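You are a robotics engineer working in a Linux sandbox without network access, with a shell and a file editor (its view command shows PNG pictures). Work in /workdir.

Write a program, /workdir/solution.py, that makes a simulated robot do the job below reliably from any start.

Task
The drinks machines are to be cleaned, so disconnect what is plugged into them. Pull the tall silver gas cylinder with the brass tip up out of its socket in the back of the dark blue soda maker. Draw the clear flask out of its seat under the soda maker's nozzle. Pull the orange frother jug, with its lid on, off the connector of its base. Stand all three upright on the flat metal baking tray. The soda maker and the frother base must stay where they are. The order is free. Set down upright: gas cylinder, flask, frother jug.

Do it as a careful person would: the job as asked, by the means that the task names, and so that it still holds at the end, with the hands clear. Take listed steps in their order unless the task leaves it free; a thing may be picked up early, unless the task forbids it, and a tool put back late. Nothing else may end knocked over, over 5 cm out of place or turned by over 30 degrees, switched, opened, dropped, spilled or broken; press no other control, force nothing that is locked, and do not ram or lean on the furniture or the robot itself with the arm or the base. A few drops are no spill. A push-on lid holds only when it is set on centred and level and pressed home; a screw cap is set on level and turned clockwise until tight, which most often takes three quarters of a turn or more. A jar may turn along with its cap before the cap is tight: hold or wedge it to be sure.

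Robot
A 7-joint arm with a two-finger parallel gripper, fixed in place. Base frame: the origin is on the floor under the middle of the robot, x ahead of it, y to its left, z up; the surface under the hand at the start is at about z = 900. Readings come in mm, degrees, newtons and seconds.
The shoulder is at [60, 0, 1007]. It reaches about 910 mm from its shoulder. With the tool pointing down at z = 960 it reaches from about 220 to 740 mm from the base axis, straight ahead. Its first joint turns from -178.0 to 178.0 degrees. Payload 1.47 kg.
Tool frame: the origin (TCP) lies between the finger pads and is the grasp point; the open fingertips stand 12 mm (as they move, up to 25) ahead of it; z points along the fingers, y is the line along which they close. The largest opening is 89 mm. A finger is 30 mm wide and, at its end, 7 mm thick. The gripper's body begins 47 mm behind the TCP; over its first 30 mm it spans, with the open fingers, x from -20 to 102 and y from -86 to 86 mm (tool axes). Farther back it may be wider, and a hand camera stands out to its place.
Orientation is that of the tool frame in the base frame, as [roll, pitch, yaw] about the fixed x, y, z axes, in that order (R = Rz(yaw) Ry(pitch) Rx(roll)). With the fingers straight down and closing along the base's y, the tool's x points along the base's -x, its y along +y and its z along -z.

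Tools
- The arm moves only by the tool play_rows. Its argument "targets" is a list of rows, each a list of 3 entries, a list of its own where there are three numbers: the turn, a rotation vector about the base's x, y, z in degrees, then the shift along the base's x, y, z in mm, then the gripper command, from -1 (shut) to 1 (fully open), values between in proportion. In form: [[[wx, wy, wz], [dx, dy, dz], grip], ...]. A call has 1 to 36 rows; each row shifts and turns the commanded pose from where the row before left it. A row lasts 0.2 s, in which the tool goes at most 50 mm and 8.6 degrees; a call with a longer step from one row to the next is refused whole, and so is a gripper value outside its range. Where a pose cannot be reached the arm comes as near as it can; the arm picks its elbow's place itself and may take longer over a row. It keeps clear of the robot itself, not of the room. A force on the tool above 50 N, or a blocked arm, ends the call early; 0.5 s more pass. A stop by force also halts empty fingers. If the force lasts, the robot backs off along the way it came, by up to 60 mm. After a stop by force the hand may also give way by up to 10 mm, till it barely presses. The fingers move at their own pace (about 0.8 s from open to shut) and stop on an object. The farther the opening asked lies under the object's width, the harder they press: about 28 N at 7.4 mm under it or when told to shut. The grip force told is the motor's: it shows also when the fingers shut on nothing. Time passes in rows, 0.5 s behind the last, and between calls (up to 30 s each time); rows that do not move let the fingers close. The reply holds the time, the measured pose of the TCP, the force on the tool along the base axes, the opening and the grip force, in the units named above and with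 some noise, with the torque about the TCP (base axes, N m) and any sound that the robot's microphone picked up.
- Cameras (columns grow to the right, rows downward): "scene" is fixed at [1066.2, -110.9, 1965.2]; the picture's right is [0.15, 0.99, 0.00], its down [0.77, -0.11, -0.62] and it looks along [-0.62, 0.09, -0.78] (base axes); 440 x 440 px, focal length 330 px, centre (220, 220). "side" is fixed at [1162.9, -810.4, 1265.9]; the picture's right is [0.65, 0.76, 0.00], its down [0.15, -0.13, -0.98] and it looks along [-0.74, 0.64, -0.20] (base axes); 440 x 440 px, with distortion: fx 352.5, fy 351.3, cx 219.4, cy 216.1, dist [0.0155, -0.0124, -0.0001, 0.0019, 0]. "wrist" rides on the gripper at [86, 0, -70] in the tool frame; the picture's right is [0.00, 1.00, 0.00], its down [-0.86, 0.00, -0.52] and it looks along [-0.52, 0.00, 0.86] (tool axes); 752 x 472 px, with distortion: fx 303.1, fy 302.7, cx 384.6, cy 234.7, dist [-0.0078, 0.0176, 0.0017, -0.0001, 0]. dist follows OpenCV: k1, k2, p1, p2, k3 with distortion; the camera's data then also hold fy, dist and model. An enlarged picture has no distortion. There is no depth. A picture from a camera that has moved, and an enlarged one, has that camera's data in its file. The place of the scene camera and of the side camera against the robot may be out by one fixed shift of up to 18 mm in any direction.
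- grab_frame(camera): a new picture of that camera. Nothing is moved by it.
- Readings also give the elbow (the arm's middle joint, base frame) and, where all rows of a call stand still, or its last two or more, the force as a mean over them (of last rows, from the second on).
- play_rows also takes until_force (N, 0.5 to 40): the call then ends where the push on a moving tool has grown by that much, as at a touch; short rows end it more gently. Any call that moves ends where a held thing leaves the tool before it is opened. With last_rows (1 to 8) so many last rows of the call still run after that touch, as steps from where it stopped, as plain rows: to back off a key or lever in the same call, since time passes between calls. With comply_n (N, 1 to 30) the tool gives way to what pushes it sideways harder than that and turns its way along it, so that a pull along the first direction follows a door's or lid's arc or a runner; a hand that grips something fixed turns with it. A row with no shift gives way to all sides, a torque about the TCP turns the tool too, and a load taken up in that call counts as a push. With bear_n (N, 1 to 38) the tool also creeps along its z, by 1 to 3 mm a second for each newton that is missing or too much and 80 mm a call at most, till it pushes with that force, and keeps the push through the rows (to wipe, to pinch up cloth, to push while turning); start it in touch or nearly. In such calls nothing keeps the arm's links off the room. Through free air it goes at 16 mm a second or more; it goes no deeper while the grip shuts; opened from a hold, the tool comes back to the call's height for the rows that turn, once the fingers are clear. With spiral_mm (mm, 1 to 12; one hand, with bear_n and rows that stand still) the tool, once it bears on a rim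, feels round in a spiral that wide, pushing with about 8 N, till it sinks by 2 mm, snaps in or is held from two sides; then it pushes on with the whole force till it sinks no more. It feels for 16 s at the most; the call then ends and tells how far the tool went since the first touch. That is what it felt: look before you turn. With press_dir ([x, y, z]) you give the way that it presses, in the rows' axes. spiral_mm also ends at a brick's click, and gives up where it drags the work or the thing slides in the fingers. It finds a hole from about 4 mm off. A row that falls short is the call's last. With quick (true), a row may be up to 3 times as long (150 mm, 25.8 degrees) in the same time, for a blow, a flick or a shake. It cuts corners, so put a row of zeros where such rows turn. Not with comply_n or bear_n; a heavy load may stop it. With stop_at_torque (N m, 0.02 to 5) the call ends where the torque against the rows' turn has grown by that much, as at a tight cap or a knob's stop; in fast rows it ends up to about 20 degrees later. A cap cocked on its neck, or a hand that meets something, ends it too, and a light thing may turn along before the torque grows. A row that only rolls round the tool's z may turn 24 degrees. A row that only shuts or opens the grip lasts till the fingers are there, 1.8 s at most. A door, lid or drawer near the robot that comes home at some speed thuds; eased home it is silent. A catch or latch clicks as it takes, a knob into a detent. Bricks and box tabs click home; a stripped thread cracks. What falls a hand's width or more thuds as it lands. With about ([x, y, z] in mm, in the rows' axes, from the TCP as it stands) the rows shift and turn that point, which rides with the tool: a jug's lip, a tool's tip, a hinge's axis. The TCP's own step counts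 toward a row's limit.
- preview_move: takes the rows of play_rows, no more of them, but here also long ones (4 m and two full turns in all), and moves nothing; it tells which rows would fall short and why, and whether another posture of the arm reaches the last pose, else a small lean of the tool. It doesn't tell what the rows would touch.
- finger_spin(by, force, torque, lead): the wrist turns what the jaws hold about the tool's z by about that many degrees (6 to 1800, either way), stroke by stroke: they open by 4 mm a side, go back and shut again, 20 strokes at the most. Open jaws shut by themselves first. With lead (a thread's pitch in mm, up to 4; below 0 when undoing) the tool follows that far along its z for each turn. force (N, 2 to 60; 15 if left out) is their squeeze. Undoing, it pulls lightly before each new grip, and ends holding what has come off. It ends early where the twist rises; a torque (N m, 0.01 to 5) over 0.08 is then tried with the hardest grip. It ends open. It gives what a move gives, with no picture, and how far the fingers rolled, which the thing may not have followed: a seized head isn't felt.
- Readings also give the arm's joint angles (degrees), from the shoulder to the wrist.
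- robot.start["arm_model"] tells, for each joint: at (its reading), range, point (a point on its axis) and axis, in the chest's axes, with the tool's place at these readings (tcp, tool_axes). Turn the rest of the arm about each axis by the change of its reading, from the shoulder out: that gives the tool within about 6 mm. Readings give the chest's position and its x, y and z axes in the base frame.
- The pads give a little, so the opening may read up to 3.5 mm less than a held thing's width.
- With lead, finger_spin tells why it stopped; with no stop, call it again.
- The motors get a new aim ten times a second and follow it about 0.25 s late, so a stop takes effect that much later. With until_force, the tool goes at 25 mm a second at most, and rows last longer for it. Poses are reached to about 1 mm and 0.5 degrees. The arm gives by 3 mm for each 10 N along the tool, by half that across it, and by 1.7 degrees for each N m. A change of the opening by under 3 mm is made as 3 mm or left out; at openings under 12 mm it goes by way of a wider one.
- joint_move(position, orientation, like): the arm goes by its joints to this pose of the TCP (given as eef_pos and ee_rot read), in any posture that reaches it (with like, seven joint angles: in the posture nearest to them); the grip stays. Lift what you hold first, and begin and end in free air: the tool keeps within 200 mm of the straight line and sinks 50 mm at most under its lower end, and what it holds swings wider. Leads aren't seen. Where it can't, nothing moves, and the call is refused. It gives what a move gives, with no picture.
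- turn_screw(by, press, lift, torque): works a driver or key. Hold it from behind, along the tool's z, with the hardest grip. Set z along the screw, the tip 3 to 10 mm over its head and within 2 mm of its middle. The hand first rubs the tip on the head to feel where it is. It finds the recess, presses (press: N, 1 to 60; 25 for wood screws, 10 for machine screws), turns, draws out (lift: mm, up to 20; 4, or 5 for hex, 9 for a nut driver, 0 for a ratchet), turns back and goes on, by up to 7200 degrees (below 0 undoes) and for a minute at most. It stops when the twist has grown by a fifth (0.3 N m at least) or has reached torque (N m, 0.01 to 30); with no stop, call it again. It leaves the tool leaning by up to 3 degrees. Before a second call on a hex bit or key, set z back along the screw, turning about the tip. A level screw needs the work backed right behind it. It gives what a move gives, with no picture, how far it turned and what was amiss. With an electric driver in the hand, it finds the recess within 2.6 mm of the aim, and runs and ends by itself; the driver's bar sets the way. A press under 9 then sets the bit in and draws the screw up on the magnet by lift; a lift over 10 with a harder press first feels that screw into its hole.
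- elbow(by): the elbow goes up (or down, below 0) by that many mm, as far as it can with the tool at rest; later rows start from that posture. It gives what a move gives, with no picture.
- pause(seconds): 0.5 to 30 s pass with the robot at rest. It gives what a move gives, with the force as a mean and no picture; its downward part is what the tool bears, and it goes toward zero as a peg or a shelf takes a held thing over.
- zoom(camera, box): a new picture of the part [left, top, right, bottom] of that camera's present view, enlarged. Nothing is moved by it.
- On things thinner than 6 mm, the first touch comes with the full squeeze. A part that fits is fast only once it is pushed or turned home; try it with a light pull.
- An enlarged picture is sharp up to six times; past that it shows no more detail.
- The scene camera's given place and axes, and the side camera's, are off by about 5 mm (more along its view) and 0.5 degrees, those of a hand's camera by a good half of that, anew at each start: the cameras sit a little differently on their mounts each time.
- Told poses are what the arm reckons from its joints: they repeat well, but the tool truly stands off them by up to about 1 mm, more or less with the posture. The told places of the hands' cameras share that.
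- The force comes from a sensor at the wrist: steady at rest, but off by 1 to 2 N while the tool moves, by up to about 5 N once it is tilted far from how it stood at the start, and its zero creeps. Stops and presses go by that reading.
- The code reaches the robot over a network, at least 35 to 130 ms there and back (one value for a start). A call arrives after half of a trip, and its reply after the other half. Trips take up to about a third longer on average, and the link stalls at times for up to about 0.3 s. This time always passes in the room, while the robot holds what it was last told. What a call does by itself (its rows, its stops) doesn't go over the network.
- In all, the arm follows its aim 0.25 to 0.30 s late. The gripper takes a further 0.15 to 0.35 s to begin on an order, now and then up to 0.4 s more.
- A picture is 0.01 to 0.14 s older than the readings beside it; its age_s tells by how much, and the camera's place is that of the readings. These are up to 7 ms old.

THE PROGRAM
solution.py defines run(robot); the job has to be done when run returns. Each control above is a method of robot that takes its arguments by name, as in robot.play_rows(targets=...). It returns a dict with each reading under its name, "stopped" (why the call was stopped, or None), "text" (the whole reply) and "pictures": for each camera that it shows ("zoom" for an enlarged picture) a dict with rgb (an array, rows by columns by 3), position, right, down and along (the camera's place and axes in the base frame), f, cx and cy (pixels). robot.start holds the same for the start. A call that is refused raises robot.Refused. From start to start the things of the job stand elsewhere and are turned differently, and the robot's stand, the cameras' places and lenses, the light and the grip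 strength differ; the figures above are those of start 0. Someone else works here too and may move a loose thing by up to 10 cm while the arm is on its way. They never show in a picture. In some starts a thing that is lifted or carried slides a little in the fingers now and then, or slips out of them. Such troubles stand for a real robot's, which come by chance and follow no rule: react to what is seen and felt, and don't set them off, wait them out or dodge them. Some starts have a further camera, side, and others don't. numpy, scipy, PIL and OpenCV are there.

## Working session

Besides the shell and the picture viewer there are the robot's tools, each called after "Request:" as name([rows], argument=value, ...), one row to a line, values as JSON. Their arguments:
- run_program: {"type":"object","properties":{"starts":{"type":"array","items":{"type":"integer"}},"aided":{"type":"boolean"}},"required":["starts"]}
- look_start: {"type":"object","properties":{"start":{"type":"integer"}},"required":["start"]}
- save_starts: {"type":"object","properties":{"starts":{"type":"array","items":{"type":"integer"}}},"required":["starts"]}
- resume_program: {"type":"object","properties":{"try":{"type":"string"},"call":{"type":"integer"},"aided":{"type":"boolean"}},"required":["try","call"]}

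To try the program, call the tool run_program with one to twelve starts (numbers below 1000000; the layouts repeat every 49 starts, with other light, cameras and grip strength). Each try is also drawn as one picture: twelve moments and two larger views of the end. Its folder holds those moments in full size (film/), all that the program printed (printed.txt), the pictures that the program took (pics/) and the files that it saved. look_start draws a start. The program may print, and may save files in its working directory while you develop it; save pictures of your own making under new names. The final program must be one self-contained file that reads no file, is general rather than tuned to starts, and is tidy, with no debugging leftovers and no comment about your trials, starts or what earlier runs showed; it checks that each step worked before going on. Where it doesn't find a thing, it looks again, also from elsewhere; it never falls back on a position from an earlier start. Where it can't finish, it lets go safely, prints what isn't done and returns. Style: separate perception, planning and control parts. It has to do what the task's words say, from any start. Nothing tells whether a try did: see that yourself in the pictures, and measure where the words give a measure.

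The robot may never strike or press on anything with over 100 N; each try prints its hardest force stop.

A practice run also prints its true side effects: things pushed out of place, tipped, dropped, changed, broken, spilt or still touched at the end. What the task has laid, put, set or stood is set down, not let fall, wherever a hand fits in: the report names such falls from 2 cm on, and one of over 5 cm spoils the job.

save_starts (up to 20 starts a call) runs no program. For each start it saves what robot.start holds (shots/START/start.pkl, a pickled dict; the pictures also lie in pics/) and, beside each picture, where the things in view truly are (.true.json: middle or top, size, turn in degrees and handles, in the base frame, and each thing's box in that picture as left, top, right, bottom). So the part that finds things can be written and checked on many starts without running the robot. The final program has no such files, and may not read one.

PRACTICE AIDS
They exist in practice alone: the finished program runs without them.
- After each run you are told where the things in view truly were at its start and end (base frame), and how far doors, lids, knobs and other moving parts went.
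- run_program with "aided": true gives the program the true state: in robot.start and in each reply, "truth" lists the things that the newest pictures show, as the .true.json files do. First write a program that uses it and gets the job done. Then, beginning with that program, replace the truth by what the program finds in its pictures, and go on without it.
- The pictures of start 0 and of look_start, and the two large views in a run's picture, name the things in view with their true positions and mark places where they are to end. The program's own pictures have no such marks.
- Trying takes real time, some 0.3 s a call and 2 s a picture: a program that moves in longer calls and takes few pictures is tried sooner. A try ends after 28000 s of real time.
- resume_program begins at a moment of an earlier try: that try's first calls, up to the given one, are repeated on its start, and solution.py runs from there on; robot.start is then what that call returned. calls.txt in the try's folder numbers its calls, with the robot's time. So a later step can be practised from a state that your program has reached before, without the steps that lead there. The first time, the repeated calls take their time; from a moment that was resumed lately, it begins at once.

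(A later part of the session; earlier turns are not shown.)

```bash
cd /workdir; wc -l dev/src/*.py; cat dev/src/a_head.py; cat dev/src/c_plan.py
```

```text
   133 dev/src/a_head.py
   417 dev/src/b_see.py
   715 dev/src/c_plan.py
   361 dev/src/d_ctl.py
   254 dev/src/old_plan.py
    13 dev/src/x_1.py
    78 dev/src/x_ctl.py
    66 dev/src/x_dev.py
    78 dev/src/x_grasp.py
    71 dev/src/x_log.py
    65 dev/src/x_survey.py
    11 dev/src/x_truth.py
  2262 total
"""Takes the gas cylinder, the flask and the frother jug off their machines and stands them on the baking tray.

The file has four parts: what the things look like, perception, planning and control.
Lengths are in mm, angles in degrees, forces in newtons, all in the robot's base frame.
"""
from collections import Counter, namedtuple
from dataclasses import dataclass, replace
from functools import cache, cached_property
from itertools import islice, product

import cv2
import numpy as np
from scipy.spatial import ConvexHull
from scipy.spatial.transform import Rotation

TABLE = 900.0
UP = np.array([0.0, 0.0, 1.0])


def heading(deg):
    """Level unit vector(s) at an angle from the base's x."""
    angle = np.radians(deg)
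    return np.stack([np.cos(angle), np.sin(angle), np.zeros_like(angle)], axis=-1)


def bearing(vector):
    return np.degrees(np.arctan2(vector[..., 1], vector[..., 0]))


def wrapped(deg):
    return (deg + 180) % 360 - 180


def turn(vector_deg):
    return Rotation.from_rotvec(vector_deg, degrees=True).as_matrix()


def turn_between(a, b):
    """Rotation vector (base axes) that takes orientation a to b."""
    return Rotation.from_matrix(b @ np.swapaxes(a, -1, -2)).as_rotvec(degrees=True)


# =============================================================================
# The things: solid parts in each thing's own frame (u ahead, v to its left, z up from its foot)
# =============================================================================

Box = namedtuple("Box", "u half_widths z corner bevel colour")
Round = namedtuple("Round", "u v profile colour")
Rod = namedtuple("Rod", "start end radius colour")

# A part without a colour is room to keep out of, not something to be seen.
SHAPES = {
    "soda maker": [
        Box((-163, 55), (62, 62), (0, 2), 0.5, 0.5, "black"),
        Box((-163, 55), (62, 62), (0, 20), 8, 7, "dark blue"),
        Box((-83, -53), (36, 36), (20, 350), 7, 7, "wood"),
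        Box((-52, 42), (40, 40), (272, 325), 10, 10, "dark blue"),
        Box((-52, 43), (40, 40), (263, 272), 1, 1, None),
        Round(0, 0, ((325, 15.5), (331, 15.5)), "white"),
        Round(0, 0, ((266, 24), (272, 24)), "black"),
        Rod((42, -25, 290), (67, -25, 290), 4.5, "metal"),
        Rod((42, 25, 290), (67, 25, 290), 4.5, "metal"),
        Rod((70, -22, 290), (70, 22, 290), 4.5, "metal"),
        Round(-123, 0, ((20, 38), (60, 38)), "dark blue")],
    "gas cylinder": [
        Round(0, 0, ((0, 30), (80, 30)), "metal"),
        Round(0, 0, ((80, 30), (200, 30)), "dark blue"),
        Round(0, 0, ((200, 30), (241, 30), (275, 12)), "metal"),
        Round(0, 0, ((275, 12), (285, 12)), "metal"),
        Round(0, 0, ((285, 11), (305, 11)), "brass")],
    "flask": [
        Round(0, 0, ((0, 36), (5, 40), (141, 40), (193, 21)), "clear"),
        Round(0, 0, ((193, 21), (215, 21)), "clear")],
    "frother jug": [
        Round(0, 0, ((0, 45.5), (124, 46)), "orange"),
        Round(0, 0, ((124, 42), (127, 42)), "smoked"),
        Round(0, 0, ((130, 10), (147, 10)), "black"),
        Rod((82, 0, 42), (82, 0, 102), 4.5, "black"),
        Rod((46, 0, 108), (76, 0, 108), 4.5, "black"),
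        Rod((46, 0, 36), (76, 0, 36), 4.5, "black")],
    "frother base": [
        Round(0, 0, ((0, 57), (19, 57), (23, 54)), "orange"),
        Round(0, 0, ((23, 52), (24, 52)), "black")],
    "tray": [
        Box((-135, 135), (195, 195), (16, 18), 20, 1, "hollow"),
        Box((-122, 122), (182, 182), (1.5, 2.5), 10, 0.5, "metal")],
    "citrus press": [
        Box((-113, 113), (62, 82), (11, 17), 33, 2, "green"),
        Round(-77, 0, ((20, 12), (330, 12)), "metal"),
        Box((-95, -32), (15, 15), (151, 172), 4, 4, "green"),
        Box((-99, 37), (27, 27), (330, 390), 10, 10, "green"),
        Round(15, 0, ((313, 8), (430, 8)), "metal"),
        Round(15, 0, ((287, 45), (313, 20)), "metal"),
        Round(15, 0, ((150, 35), (183, 54)), "metal"),
        Rod((-35, 25, 360), (-35, 50, 360), 7, "metal"),
        Rod((-36, 50, 360), (-60, 50, 535), 6, "metal"),
        Rod((-60, 50, 535), (-75, 50, 630), 12, "wood")]}

# Where a thing sits in its machine's frame.
SEATS = {"gas cylinder": (-123, 0, 20), "flask": (0, 0, 20), "frother jug": (0, 0, 24)}
TRAY_FLOOR, TRAY_HALF = 3.0, np.array([122.0, 182.0])


@dataclass(frozen=True)
class Thing:
    name: str
    x: float
    y: float
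    yaw: float = 0.0
    foot: float = TABLE
    seated: tuple = ()

    @property
    def origin(self):
        return np.array([self.x, self.y, self.foot])

    def place(self, local):
        """Points of the thing's own frame in the base frame."""
        return np.asarray(local, float) @ turn(UP * self.yaw).T + self.origin

    def local(self, points):
        return (points - self.origin) @ turn(UP * self.yaw)

    def members(self):
        """The thing itself and what sits in it."""
        return [replace(self, seated=())] + [self.member(name) for name in self.seated]

    def member(self, name):
        x, y, foot = self.place(SEATS[name])
        return Thing(name, x, y, self.yaw, foot)

    def moved(self, shift, spin=0.0):
        return replace(self, x=self.x + shift[0], y=self.y + shift[1], foot=self.foot + shift[2], yaw=self.yaw + spin)
# =============================================================================
# Planning
# =============================================================================

# Capsules (link, one end, other end, radius) of the arm standing straight up, from the shoulder.
ARM_CAPSULES = [
    (0, (0, 0, -240), (0, 0, -70), 52), (1, (0, 0, 0), (0, 80, 0), 51),
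    (2, (0, 85, 0), (0, 85, 105), 49), (2, (0, 45, 108), (0, 0, 110), 49),
    (2, (0, 0, 165), (0, 0, 165), 48), (3, (15, 0, 215), (15, 0, 215), 50),
    (3, (45, 10, 285), (52, -25, 293), 51), (4, (52, -72, 293), (-25, -72, 390), 49),
    (4, (-25, -35, 392), (-25, 0, 395), 51), (5, (-25, 0, 445), (-25, 0, 495), 45),
    (5, (-25, -35, 540), (-25, -56, 635), 44), (6, (-25, 10, 635), (-25, -20, 635), 48),
    (6, (-65, 0, 632), (-105, 0, 625), 50), (6, (-60, 0, 675), (-101, 0, 675), 45),
    (6, (-101, 0, 715), (-101, 0, 715), 43)]
ELBOW_STRAIGHT = 28.0
CAMERA_PLACE, CAMERA_DIP = np.array([86.0, 0.0, -70.0]), 28.0
STOP_COST = 15.0
MARGIN, LEG_MARGIN = 17.0, 9.0


def prism(x, y, yaw, half_x, half_y, radius, foot, top):
    """An upright box with rounded corners; with no half sizes, a round post."""
    return np.array([x, y, np.radians(yaw), half_x, half_y, radius, foot, top], float)


ROBOT_STAND = [prism(25, 42, 0, 155, 180, 0, 0, 750), prism(-100, 170, 0, 0, 0, 65, 0, 1520),
               prism(-100, 168, 0, 85, 100, 20, 1470, 1630), prism(-1350, 0, 0, 1000, 2000, 0, 0, 2500)]


# Things that aren't looked for are taken to fill these blocks: lower at the counter's front, higher farther off.
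CLUTTER = [prism(1230, 0, 0, 1000, 2000, 0, 0, TABLE + 120), prism(1570, 0, 0, 1000, 2000, 0, 0, TABLE + 180),
           prism(1230, 1610, 0, 1000, 1000, 0, 0, TABLE + 160), prism(1050, -1620, 0, 1000, 1000, 0, 0, TABLE + 130)]


def counter(height):
    return prism(1230, 0, 0, 1000, 2000, 0, 0, TABLE + height)


def prisms_of(things):
    """Prisms that stand for the parts of the things."""
    found = []
    for thing in things:
        for part in SHAPES[thing.name]:
            if isinstance(part, Box):
                pieces = [(part.u, (-max(part.half_widths), max(part.half_widths)), 0, part.z)]
            elif isinstance(part, Round):
                rings = np.vstack([np.linspace(a, b, 1 + int(abs(a[1] - b[1]) // 6), endpoint=False)
                                   for a, b in zip(part.profile, part.profile[1:])] + [part.profile[-1]])
                pieces = [((part.u, part.u), (part.v, part.v), (r0 + r1) / 2, (z0, z1))
                          for (z0, r0), (z1, r1) in zip(rings, rings[1:])]
            else:
                ends = np.linspace(part.start, part.end, 2 + int(abs(part.end[2] - part.start[2]) // 80))
                pieces = [((a[0], b[0]), (a[1], b[1]), part.radius, (min(a[2], b[2]) - part.radius, max(a[2], b[2]) + part.radius))
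                          for a, b in zip(ends, ends[1:])]
            for u, v, radius, z in pieces:
                x, y, _ = thing.place([np.mean(u), np.mean(v), 0])
                found.append(prism(x, y, thing.yaw, np.ptp(u) / 2, np.ptp(v) / 2, radius, *(thing.foot + np.array(z))))
    return found


def load_spheres(thing, pos, rot):
    """Rows of (x, y, z, radius) in the tool frame that stand for a thing held with the tool at this pose."""
    rows = []
    for part in SHAPES[thing.name]:
        if isinstance(part, Rod):
            rows += [(*end, part.radius + 2) for end in (part.start, part.end)]
        else:
            heights, radii = np.array(part.profile, float).T
            for z in np.arange(heights[0] + 11, heights[-1], 22):
                radius = np.interp(z, heights, radii) + 1.5
                rows.append((part.u, part.v, np.clip(z, radius - 4, max(heights[-1] - radius + 8, heights[0] + 11)), radius))
    rows = np.array(rows, float)
    return np.column_stack([(thing.place(rows[:, :3]) - pos) @ rot, rows[:, 3]])


def tool_axes(azimuth, pitch, camera_up=True):
    """Fingers along `azimuth`, dipped by `pitch`, closing along a level line."""
    z = np.cos(np.radians(pitch)) * heading(azimuth) - np.sin(np.radians(pitch)) * UP
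    y = heading(azimuth + (-90 if camera_up else 90))
    return np.column_stack([np.cross(y, z), y, z])


def prism_distance(points, prisms):
    """Signed distance of points (..., 3) to each prism: (..., len(prisms))."""
    x, y, yaw, half_x, half_y, radius, foot, top = np.asarray(prisms, np.float32).T
    points = points.astype(np.float32)
    dx, dy, z = points[..., 0, None] - x, points[..., 1, None] - y, points[..., 2, None]
    u = np.abs(dx * np.cos(yaw) + dy * np.sin(yaw)) - half_x
    v = np.abs(dy * np.cos(yaw) - dx * np.sin(yaw)) - half_y
    return corner_distance(corner_distance(u, v) - radius, np.maximum(z - top, foot - z))


def corner_distance(a, b):
    return np.sqrt(np.maximum(a, 0) ** 2 + np.maximum(b, 0) ** 2) + np.minimum(np.maximum(a, b), 0)


def hand_spheres(opening):
    """Rows of (x, y, z, radius) in the tool frame: palm, camera, the box opposite it, and the fingers."""
    half = opening / 2
    swing = np.arcsin((half - 9) / 55)
    joint, bend = 55 * np.cos(swing) - 91, np.arcsin(35.5 / 55) - swing
    knuckle = (35 + 42.5 * np.cos(bend) - 20 * np.sin(bend), 42.5 * np.sin(bend) + 20 * np.cos(bend) - 91)
    spheres = [(0, 0, -88, 30), (91, 0, -86, 22), (70, 0, -103, 11), (50, 0, -116, 11), (0, -45, -170, 14)]
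    for s in (-1, 1):
        spheres += [(0, s * 26, -88, 30), (0, s * 12, -128, 40), (-44, s * 7, -96, 17), (-44, s * 7, -114, 17)]
        spheres += [(x, s * y, -59, 15) for x in (-10, 10) for y in (6, 18, 30, 40)]
        spheres += [(x, s * (half + 3.5), joint + 56, 4.5) for x in (-11, 0, 11)]
        spheres += [(x, s * (half + 7), joint + z, 7.5) for x in (-9, 9) for z in (43, 27)]
        spheres += [(0, s * (half + 11), joint + 13, 11), (0, s * (half + 26), joint, 11), (0, s * knuckle[0], knuckle[1], 12)]
    return np.array(spheres, float)


class Arm:
    """Kinematics for batches of postures (rows of seven joint angles in degrees)."""

    LEVER = 300.0

    def __init__(self, start):
        model = start["arm_model"]
        chest, rot, shift = np.array(start["chest position"]), np.eye(3), np.zeros(3)
        points, axes = [], []
        for point, axis, angle in zip(model["point"], model["axis"], model["at"]):
            points.append(rot @ point + shift)
            axes.append(rot @ axis / np.linalg.norm(axis))
            undo = turn(-angle * axes[-1])
            rot, shift = undo @ rot, undo @ (shift - points[-1]) + points[-1]
        self.points, self.axes = np.array(points) + chest, np.array(axes)
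        self.tcp = rot @ model["tcp"] + shift + chest
        self.tcp_axes = Rotation.from_matrix(rot @ np.array(model["tool_axes"]).T).as_matrix()
        self.low, self.high = (np.array(model["range"], float) + [10, -10]).T
        self.low[3] = ELBOW_STRAIGHT
        self.skew = np.array([np.cross(np.eye(3), a) for a in self.axes])
        self.skew2 = self.skew @ self.skew
        links, spheres = [], []
        for link, a, b, radius in ARM_CAPSULES:
            for centre in np.linspace(a, b, int(np.ceil(np.linalg.norm(np.subtract(a, b)) / 45)) + 1):
                links.append(link)
                spheres.append([*(centre + self.points[0]), radius])
        self.sphere_links, self.spheres = np.array(links), np.array(spheres)

    def links(self, q):
        """Turn and shift of every link from where it lies in the upright posture."""
        angle = np.radians(np.atleast_2d(q))[:, :, None, None]
        local = np.eye(3) + np.sin(angle) * self.skew + (1 - np.cos(angle)) * self.skew2
        offset = self.points[..., None] - local @ self.points[..., None]
        rot, shift = np.empty((len(local), 8, 3, 3)), np.zeros((len(local), 8, 3, 1))
        rot[:, 0] = np.eye(3)
        for j in range(7):
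            shift[:, j + 1] = shift[:, j] + rot[:, j] @ offset[:, j]
            rot[:, j + 1] = rot[:, j] @ local[:, j]
        return rot, shift[..., 0]

    def tool(self, q, links=None):
        rot, shift = links or self.links(q)
        return rot[:, 7] @ self.tcp + shift[:, 7], rot[:, 7] @ self.tcp_axes

    def pose(self, q):
        (pos,), (rot,) = self.tool(q)
        return pos, rot

    def _jacobian(self, links, point):
        """Shift of a point (mm) and turn (mm at LEVER) for a radian of each joint: (n, 7, 6)."""
        rot, shift = links
        spin = (rot[:, :7] @ self.axes[..., None])[..., 0]
        pivot = (rot[:, :7] @ self.points[..., None])[..., 0] + shift[:, :7]
        return np.concatenate([np.cross(spin, point[:, None] - pivot), spin * self.LEVER], axis=2)

    def solve(self, seeds, pos, rot, steps=3):
        """The postures that the least joint motion from the seeds leads to, and which of them reach the pose."""
        q = np.array(seeds, float).reshape(-1, 7)
        for step in range(steps + 1):
            links = self.links(q)
            at, axes = self.tool(q, links)
            error = np.hstack([pos - at, np.radians(turn_between(axes, rot)) * self.LEVER])
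            miss = np.linalg.norm(error, axis=1)
            if step == steps or miss.max() < 0.1:
                return q, (miss < 0.5) & (q > self.low).all(axis=1) & (q < self.high).all(axis=1)
            jac, damping = self._jacobian(links, at), (10 + 2 * miss)[:, None, None] * np.eye(6)
            move = np.degrees(jac @ np.linalg.solve(jac.transpose(0, 2, 1) @ jac + damping, error[..., None]))[..., 0]
< truncated lines 327-629 >
...bstacles=()):
        return Space(self.arm, prisms_of(things) + [counter(floor)], hand_obstacles, hand, self.SLACK)

    def postures(self, poses, space, margin, seeds=30):
        """Random postures that reach the poses with room to spare, the pose of each, and its room."""
        which = np.repeat(np.arange(len(poses)), seeds)
        pos, rot = (np.array([pose[k] for pose in poses])[which] for k in (0, 1))
        q, good = self.arm.solve(self.rng.uniform(self.arm.low, self.arm.high, (len(which), 7)), pos, rot, 25)
        q, which = q[good], which[good]
        room = np.concatenate([space.clearance(part) for part in np.array_split(q, 1 + len(q) // 200)])
        return q[room > margin], which[room > margin], room[room > margin]

    def looks(self, target, distances, things, others, hand, shunned):
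        """Goals from which the hand camera has a free view of the target past the others, away from shunned places."""
        rng, obstacles, poses = self.rng, prisms_of(others) + ROBOT_STAND, []
        for _ in range(400):
            dip, camera_up, distance = rng.uniform(25, 70), rng.random() < 0.6, rng.uniform(*distances)
            azimuth = bearing(target - self.arm.points[0]) + rng.uniform(-75, 75)
            rot = tool_axes(azimuth, dip + CAMERA_DIP * (-1 if camera_up else 1), camera_up)
            eye = target - distance * rot @ [-np.sin(np.radians(CAMERA_DIP)), 0, np.cos(np.radians(CAMERA_DIP))]
            pos = eye - rot @ CAMERA_PLACE
            if (self.arm.stretch(pos, rot) < 630 and all(np.linalg.norm(eye - place) > 120 for place in shunned)
                    and prism_distance(np.linspace(eye, target, 20)[:-3], obstacles).min() > 40):
                poses.append((pos, rot, 0.3 * (distance - distances[0])))
        if not poses:
            return []
        q, which, room = self.postures(poses[:90], self.free_space(things, hand), MARGIN + 20, 8)
        return [Goal(posture, np.zeros((0, 7)), poses[i][2] + 2 * max(0, 70 - free), 0, None) for posture, i, free in zip(q, which, room)]

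    def escape(self, q, space):
        """The shift that gains the most room from a tight place."""
        ways = self.rng.normal(size=(150, 3))
        ways *= 15 / np.linalg.norm(ways, axis=1, keepdims=True)
        postures, rooms = np.tile(q, (len(ways), 1)), []
        for _ in range(5):
            postures = space.sweep(postures, np.pad(ways, ((0, 0), (0, 4))), np.inf)[0]
            rooms.append(space.clearance(postures))
        best = np.argmax(np.sum(rooms, axis=0))
        return self.arm.pose(postures[best])[0] - self.arm.pose(q)[0]

    def ways_out(self, q, side, things, floor, tries):
        """From each posture the best of some random ways to free room: legs (n, 3, 7), end postures, costs.

        After the side's first move comes a level one that keeps to the robot's side, then a steep one up.
        """
        rng, space = self.rng, self.leg_space(things, floor, side.hand, side.obstacles)
        off, first_cost = space.follow(q, np.tile(shift_by(side.first), (len(q), 1, 1)), LEG_MARGIN)
        off, count = np.repeat(off, tries, axis=0), len(q) * tries
        pos, rot = self.arm.tool(off)
        legs = np.zeros((count, 3, 7))
        legs[:, 0, :3] = side.first
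        inward = bearing(self.arm.points[0] - pos)
        way = np.where(rng.random(count) < 0.4, bearing(-rot[:, :, 2]) + rng.normal(0, 25, count), inward + rng.uniform(-130, 130, count))
        reach = rng.uniform(20, 180, count) * (rng.random(count) < 0.7)
        legs[:, 1, :3] = heading(way) * reach[:, None]
        legs[:, 1, 0] = np.minimum(legs[:, 1, 0], np.maximum(15, 560 - pos[:, 0]))
        to_radial = wrapped(inward + 180 - bearing(rot[:, :, 2])) * (np.abs(rot[:, 2, 2]) < 0.8)
        legs[:, 1, 5] = np.clip(to_radial * rng.uniform(-0.3, 0.8, count), -reach / 2, reach / 2) * (rng.random(count) < 0.7)
        lowest = (pos[:, None, 2] + rot[:, 2] @ side.free_hand[:, :3].T - side.free_hand[:, 3]).min(axis=1)
        rise = np.maximum(0, rng.choice([block[7] for block in CLUTTER[:2]], count) + MARGIN + rng.uniform(8, 40, count) - lowest)
        drift = rise * rng.uniform(0, 1.2, count) * (rng.random(count) < 0.7)
        legs[:, 2, :3] = heading(inward + rng.normal(0, 45, count)) * drift[:, None] + UP * rise[:, None]
        legs[:, 2, 5] = np.clip(to_radial * rng.uniform(-0.2, 0.6, count), -rise / 2, rise / 2) * (rng.random(count) < 0.6)
        ends, cost = space.follow(off, legs[:, 1:], LEG_MARGIN + 1)
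        outward = np.maximum(0, -(legs[:, 1, :3] * heading(inward)).sum(axis=1))
        cost += np.repeat(np.where(np.isfinite(first_cost), 0, np.inf), tries) + 0.3 * reach + 0.1 * drift + outward
        cost[self.free_space(things, side.free_hand).clearance(ends) < MARGIN + 2] = np.inf
        best = np.arange(len(q)) * tries + cost.reshape(-1, tries).argmin(axis=1)
        return legs[best], ends[best], cost[best]

    def visits(self, works, sides, things, floor, wanted=7):
        """Goals at the best of the works; `sides` gives a work's way in (backward) and its way out."""
        works = sorted(works, key=lambda work: work.cost + self.variety * self.rng.uniform(0, 60))[:120]
        if not works:
            return []
        q, which, room = self.postures(works, self.leg_space(things, floor, hand_spheres(40)), LEG_MARGIN + 1)
        order = {i: works[i].cost + 6 * max(0, 40 - room[which == i].max()) + self.variety * self.rng.uniform(0, 30) for i in set(which)}
        goals, served = [], 0
        for rank, i in enumerate((sorted(order, key=order.get)[:30] * 3)[:60]):
            tries = 10 + 5 * (rank - 2 * served)
            mine = q[which == i][np.argsort(-np.minimum(room[which == i], 30), kind="stable")[:8]]
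            way_in, way_out = sides(works[i])
            legs_out, _, cost_out = self.ways_out(mine, way_out, things, floor, int(np.clip(tries, 10, 70)))
            made = np.isfinite(cost_out)
            if not made.any():
                continue
            legs_in, starts, cost_in = self.ways_out(mine[made], way_in, things, floor, 20)
            for start, a, b, cost in zip(starts, legs_in, legs_out[made], cost_in + cost_out[made]):
                if np.isfinite(cost):
                    goals.append(Goal(start, np.vstack([-a[::-1], b]), works[i].cost + 0.2 * cost, 0.3 * cost, works[i]))
            served += np.isfinite(cost_in).any()
            if served == wanted:
                break
        return goals

    def plan(self, q, goals, things, hand, floor=0, upright=False):
        """The way from a posture to the best of the goals, or None."""
        router = Router(self.free_space(things, hand), self.leg_space(things, floor, hand), self.rng, upright)
        found = router.route(q, goals)
        if not found:
            return None
        goal, moves = found
        stops = stops_of(*self.arm.pose(q), [*moves, *goal.legs])
        end = router.space.follow(q, np.array([[*moves, *goal.legs]]), -np.inf)[0][0]
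        return Plan(stops[:len(moves)], stops[len(moves):], goal.work, floor, end, router.judge(q, [moves], [goal])[0])

    def still_free(self, q, plan, things, hand):
        """Whether the rest of a plan can be made from this posture, with a little leeway on the margins."""
        moves = moves_through(*self.arm.pose(q), plan.way + plan.legs)[None]
        q, way_cost = self.free_space(things, hand).follow(q, moves[:, :len(plan.way)], MARGIN - 5)
        leg_cost = self.leg_space(things, plan.floor, hand).follow(q, moves[:, len(plan.way):], LEG_MARGIN - 4)[1]
        return np.isfinite(way_cost + leg_cost)[0]

    def pick(self, q, thing, hold, others):
        """Plans, one after another, to take a thing by a hold and bring it out into free room."""
        things, works = others + [thing], grasps(self.arm, thing, hold, others)
        while goals := self.visits(works, lambda work: (open_side(work, things), loaded_side(work, others, LIFTS[thing.name])), others, PICK_FLOOR):
            yield self.plan(q, goals, things, hand_spheres(hold.fits[0][1]), PICK_FLOOR)

    def carry(self, q, grasp, tray, others):
        """A plan to stand the held thing on the tray, keeping it upright all the way."""
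        around = surroundings(self.arm, tray)
        works = [work for spot, cost in tray_spots(self.arm, tray, grasp.thing, others)
                 for work in settings(self.arm, grasp, spot, cost, prisms_of(others) + around)]
        goals = self.visits(works, lambda work: (loaded_side(work, others, HOVER, around), open_side(work, others + [work.thing], around)),
                            others, TRAY_CLEAR)
        return self.plan(q, goals, others, loaded_hand(grasp, SAG), TRAY_CLEAR, upright=True)

    def transfer(self, q, thing, tray, others):
        """Plans to pick a thing up and to carry it to the tray: the best of a few, by the safest hold that allows any."""
        for hold in HOLDS[thing.name]:
            picks = [pick for pick in islice(self.pick(q, thing, hold, others), 3) if pick and np.isfinite(pick.cost)]
            pairs = [(pick, carry) for pick in picks if (carry := self.carry(pick.end, pick.work, tray, others)) and np.isfinite(carry.cost)]
            if pairs:
                return min(pairs, key=lambda pair: pair[0].cost + 2 * pair[1].cost)
        return None


def hand_room(hand, places, rot, obstacles):
    """The least clearance of the hand's spheres with the tool at any of these places."""
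    centres = hand[:, :3] @ rot.T + np.reshape(places, (-1, 1, 3))
    return (prism_distance(centres, obstacles).min(axis=2) - hand[:, 3]).min()


# A way to hold a thing: the point in its frame and its width there, how far the fingers must draw back to be clear of
# it, the azimuths of the fingers in its frame, their pitches with the camera up and with it down (the best first), and
# fits: pairs of how far the point lies ahead of the TCP and the opening. Holds on the body leave the most room for sliding.
Hold = namedtuple("Hold", "point width back azimuths pitches_up pitches_down fits")
ALL_ROUND = range(0, 360, 5)
HOLDS = {
    "frother jug": [Hold((81.5, 0, 78), 12, 45, [side * (90 + skew) for skew in range(-10, 31, 5) for side in (-1, 1)],
                         (36, 40, 33, 30), (), ((10, 28), (14, 28)))],
    "flask": [Hold((0, 0, 112), 79, 62, ALL_ROUND, (10, 14, 5), (20, 15), ((4, 88.5), (8, 88.5))),
              Hold((0, 0, 205), 42, 50, ALL_ROUND, (0, 5, -5, 10), (5, 15, 22), ((7, 62), (13, 54)))],
    "gas cylinder": [Hold((0, 0, 200), 60, 55, ALL_ROUND, (15, 22, 8, 0, -10), (20, 10, 0, 30), ((4, 76), (9, 70))),
                     Hold((0, 0, 290), 23, 45, ALL_ROUND, (20, 35, 5, 50, 65, -10, 80), (20, 35, 5, 50, 65, -10, 80), ((6, 44), (15, 34)))]}
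# The lift that frees each thing from its seat, and about what it weighs.
LIFTS = {"frother jug": 25, "flask": 12, "gas cylinder": 62}
WEIGHTS = {"frother jug": 4.0, "flask": 1.3, "gas cylinder": 9.5}


def grasps(arm, thing, hold, others):
    """The poses from which the open hand fits round the thing, and the shut one can lift it."""
    fixed, own, shut, works = prisms_of(others), prisms_of([thing]), hand_spheres(hold.width), []
    tilts = [(pitch, camera_up, 8 * rank + 40 * (not camera_up))
             for camera_up, pitches in ((True, hold.pitches_up), (False, hold.pitches_down)) for rank, pitch in enumerate(pitches)]
    for (ahead, opening), cost in zip(hold.fits, (0, 20)):
        hand = hand_spheres(opening)
        for azimuth, (pitch, camera_up, dislike) in product(hold.azimuths, tilts):
            rot = tool_axes(thing.yaw + azimuth, pitch, camera_up)
            pos = thing.place(hold.point) - ahead * rot[:, 2]
            stretch = arm.stretch(pos, rot)
            if stretch < 647:
                room = hand_room(hand, [pos - back * rot[:, 2] for back in (0, 10, 20, 35)], rot, fixed + own)
                lifted = hand_room(shut, [pos + LIFTS[thing.name] * UP], rot, fixed)
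                lever = abs(hold.point[0] * np.cos(np.radians(azimuth)))
                if room > 1.2 and lifted > 2.5:
                    works.append(Work(pos, rot, opening, hold, thing,
                                      cost + dislike + 2 * lever + 12 * max(0, 10 - min(room, lifted)) + max(0, stretch - 600)))
    return works


def loaded_hand(work, sag=0.0):
    """The spheres of the hand and its load, with room for the load to slide down by `sag`."""
    load = load_spheres(work.thing, work.pos, work.rot)
    return np.vstack([hand_spheres(work.hold.width), load, load[:2] - np.r_[sag * work.rot[2], 0]])


def open_side(work, things, blocks=()):
    hand = hand_spheres(work.opening)
    return Side(hand, hand, [*prisms_of(things), *blocks], -work.hold.back * work.rot[:, 2])


def loaded_side(work, others, lift, blocks=()):
    return Side(loaded_hand(work), loaded_hand(work, SAG), [*prisms_of(others), *blocks], UP * lift)


def far_corner(arm, tray):
    """The signs of the tray's own axes that lead away from the robot."""
    return -np.sign(tray.local(arm.points[0])[:2])


def surroundings(arm, tray):
    """Blocks for what may stand behind the tray and lie beside its far end."""
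    u, v = far_corner(arm, tray) * (TRAY_HALF + 330)
    return [prism(*tray.place([u, 0, 0])[:2], tray.yaw, 300, 600, 0, 0, TABLE + 110),
            prism(*tray.place([0, v, 0])[:2], tray.yaw, 600, 300, 0, 0, TABLE + 35)]


def floor_left(tray, thing):
    """How far the foot of a thing is from the edge of the tray's floor, across and along the tray."""
    return TRAY_HALF - np.abs(tray.local(thing.origin)[:2]) - SHAPES[thing.name][0].profile[0][1]


def tray_spots(arm, tray, thing, others):
    """Places on the tray with their costs. It is filled from its far end, so that the arm never reaches past a tall thing."""
    standing = [other for other in others if other.name in HOLDS and floor_left(tray, other).min() > 0]
    slot = far_corner(arm, tray) * ((-20, 112), (25, -12), (-50, -105))[len(standing)]
    half = floor_left(tray, replace(thing, x=tray.x, y=tray.y)) - 22
    for local in half * np.array(list(product(np.linspace(-1, 1, 5), np.linspace(-1, 1, 9)))):
        spot = tray.place([*local, TRAY_FLOOR])
        yield spot, np.linalg.norm(local - slot) + sum(3 * max(0, 135 - np.linalg.norm(other.origin - spot)) for other in standing)


def settings(arm, grasp, spot, cost, obstacles):
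    """The poses at which the held thing stands on the spot, turned any way."""
    hand, works = loaded_hand(grasp), []
    for spin in range(-180, 180, 10):
        thing = grasp.thing.moved(spot - grasp.thing.origin, spin)
        pos, rot = following(grasp, grasp.thing, thing)[:2]
        stretch = arm.stretch(pos, rot)
        if stretch < 635 and (room := hand_room(hand, [pos, pos + HOVER * UP], rot, obstacles)) > 12:
            works.append(grasp._replace(pos=pos, rot=rot, thing=thing, cost=cost + 3 * max(0, 40 - room) + max(0, stretch - 580)))
    return works
```

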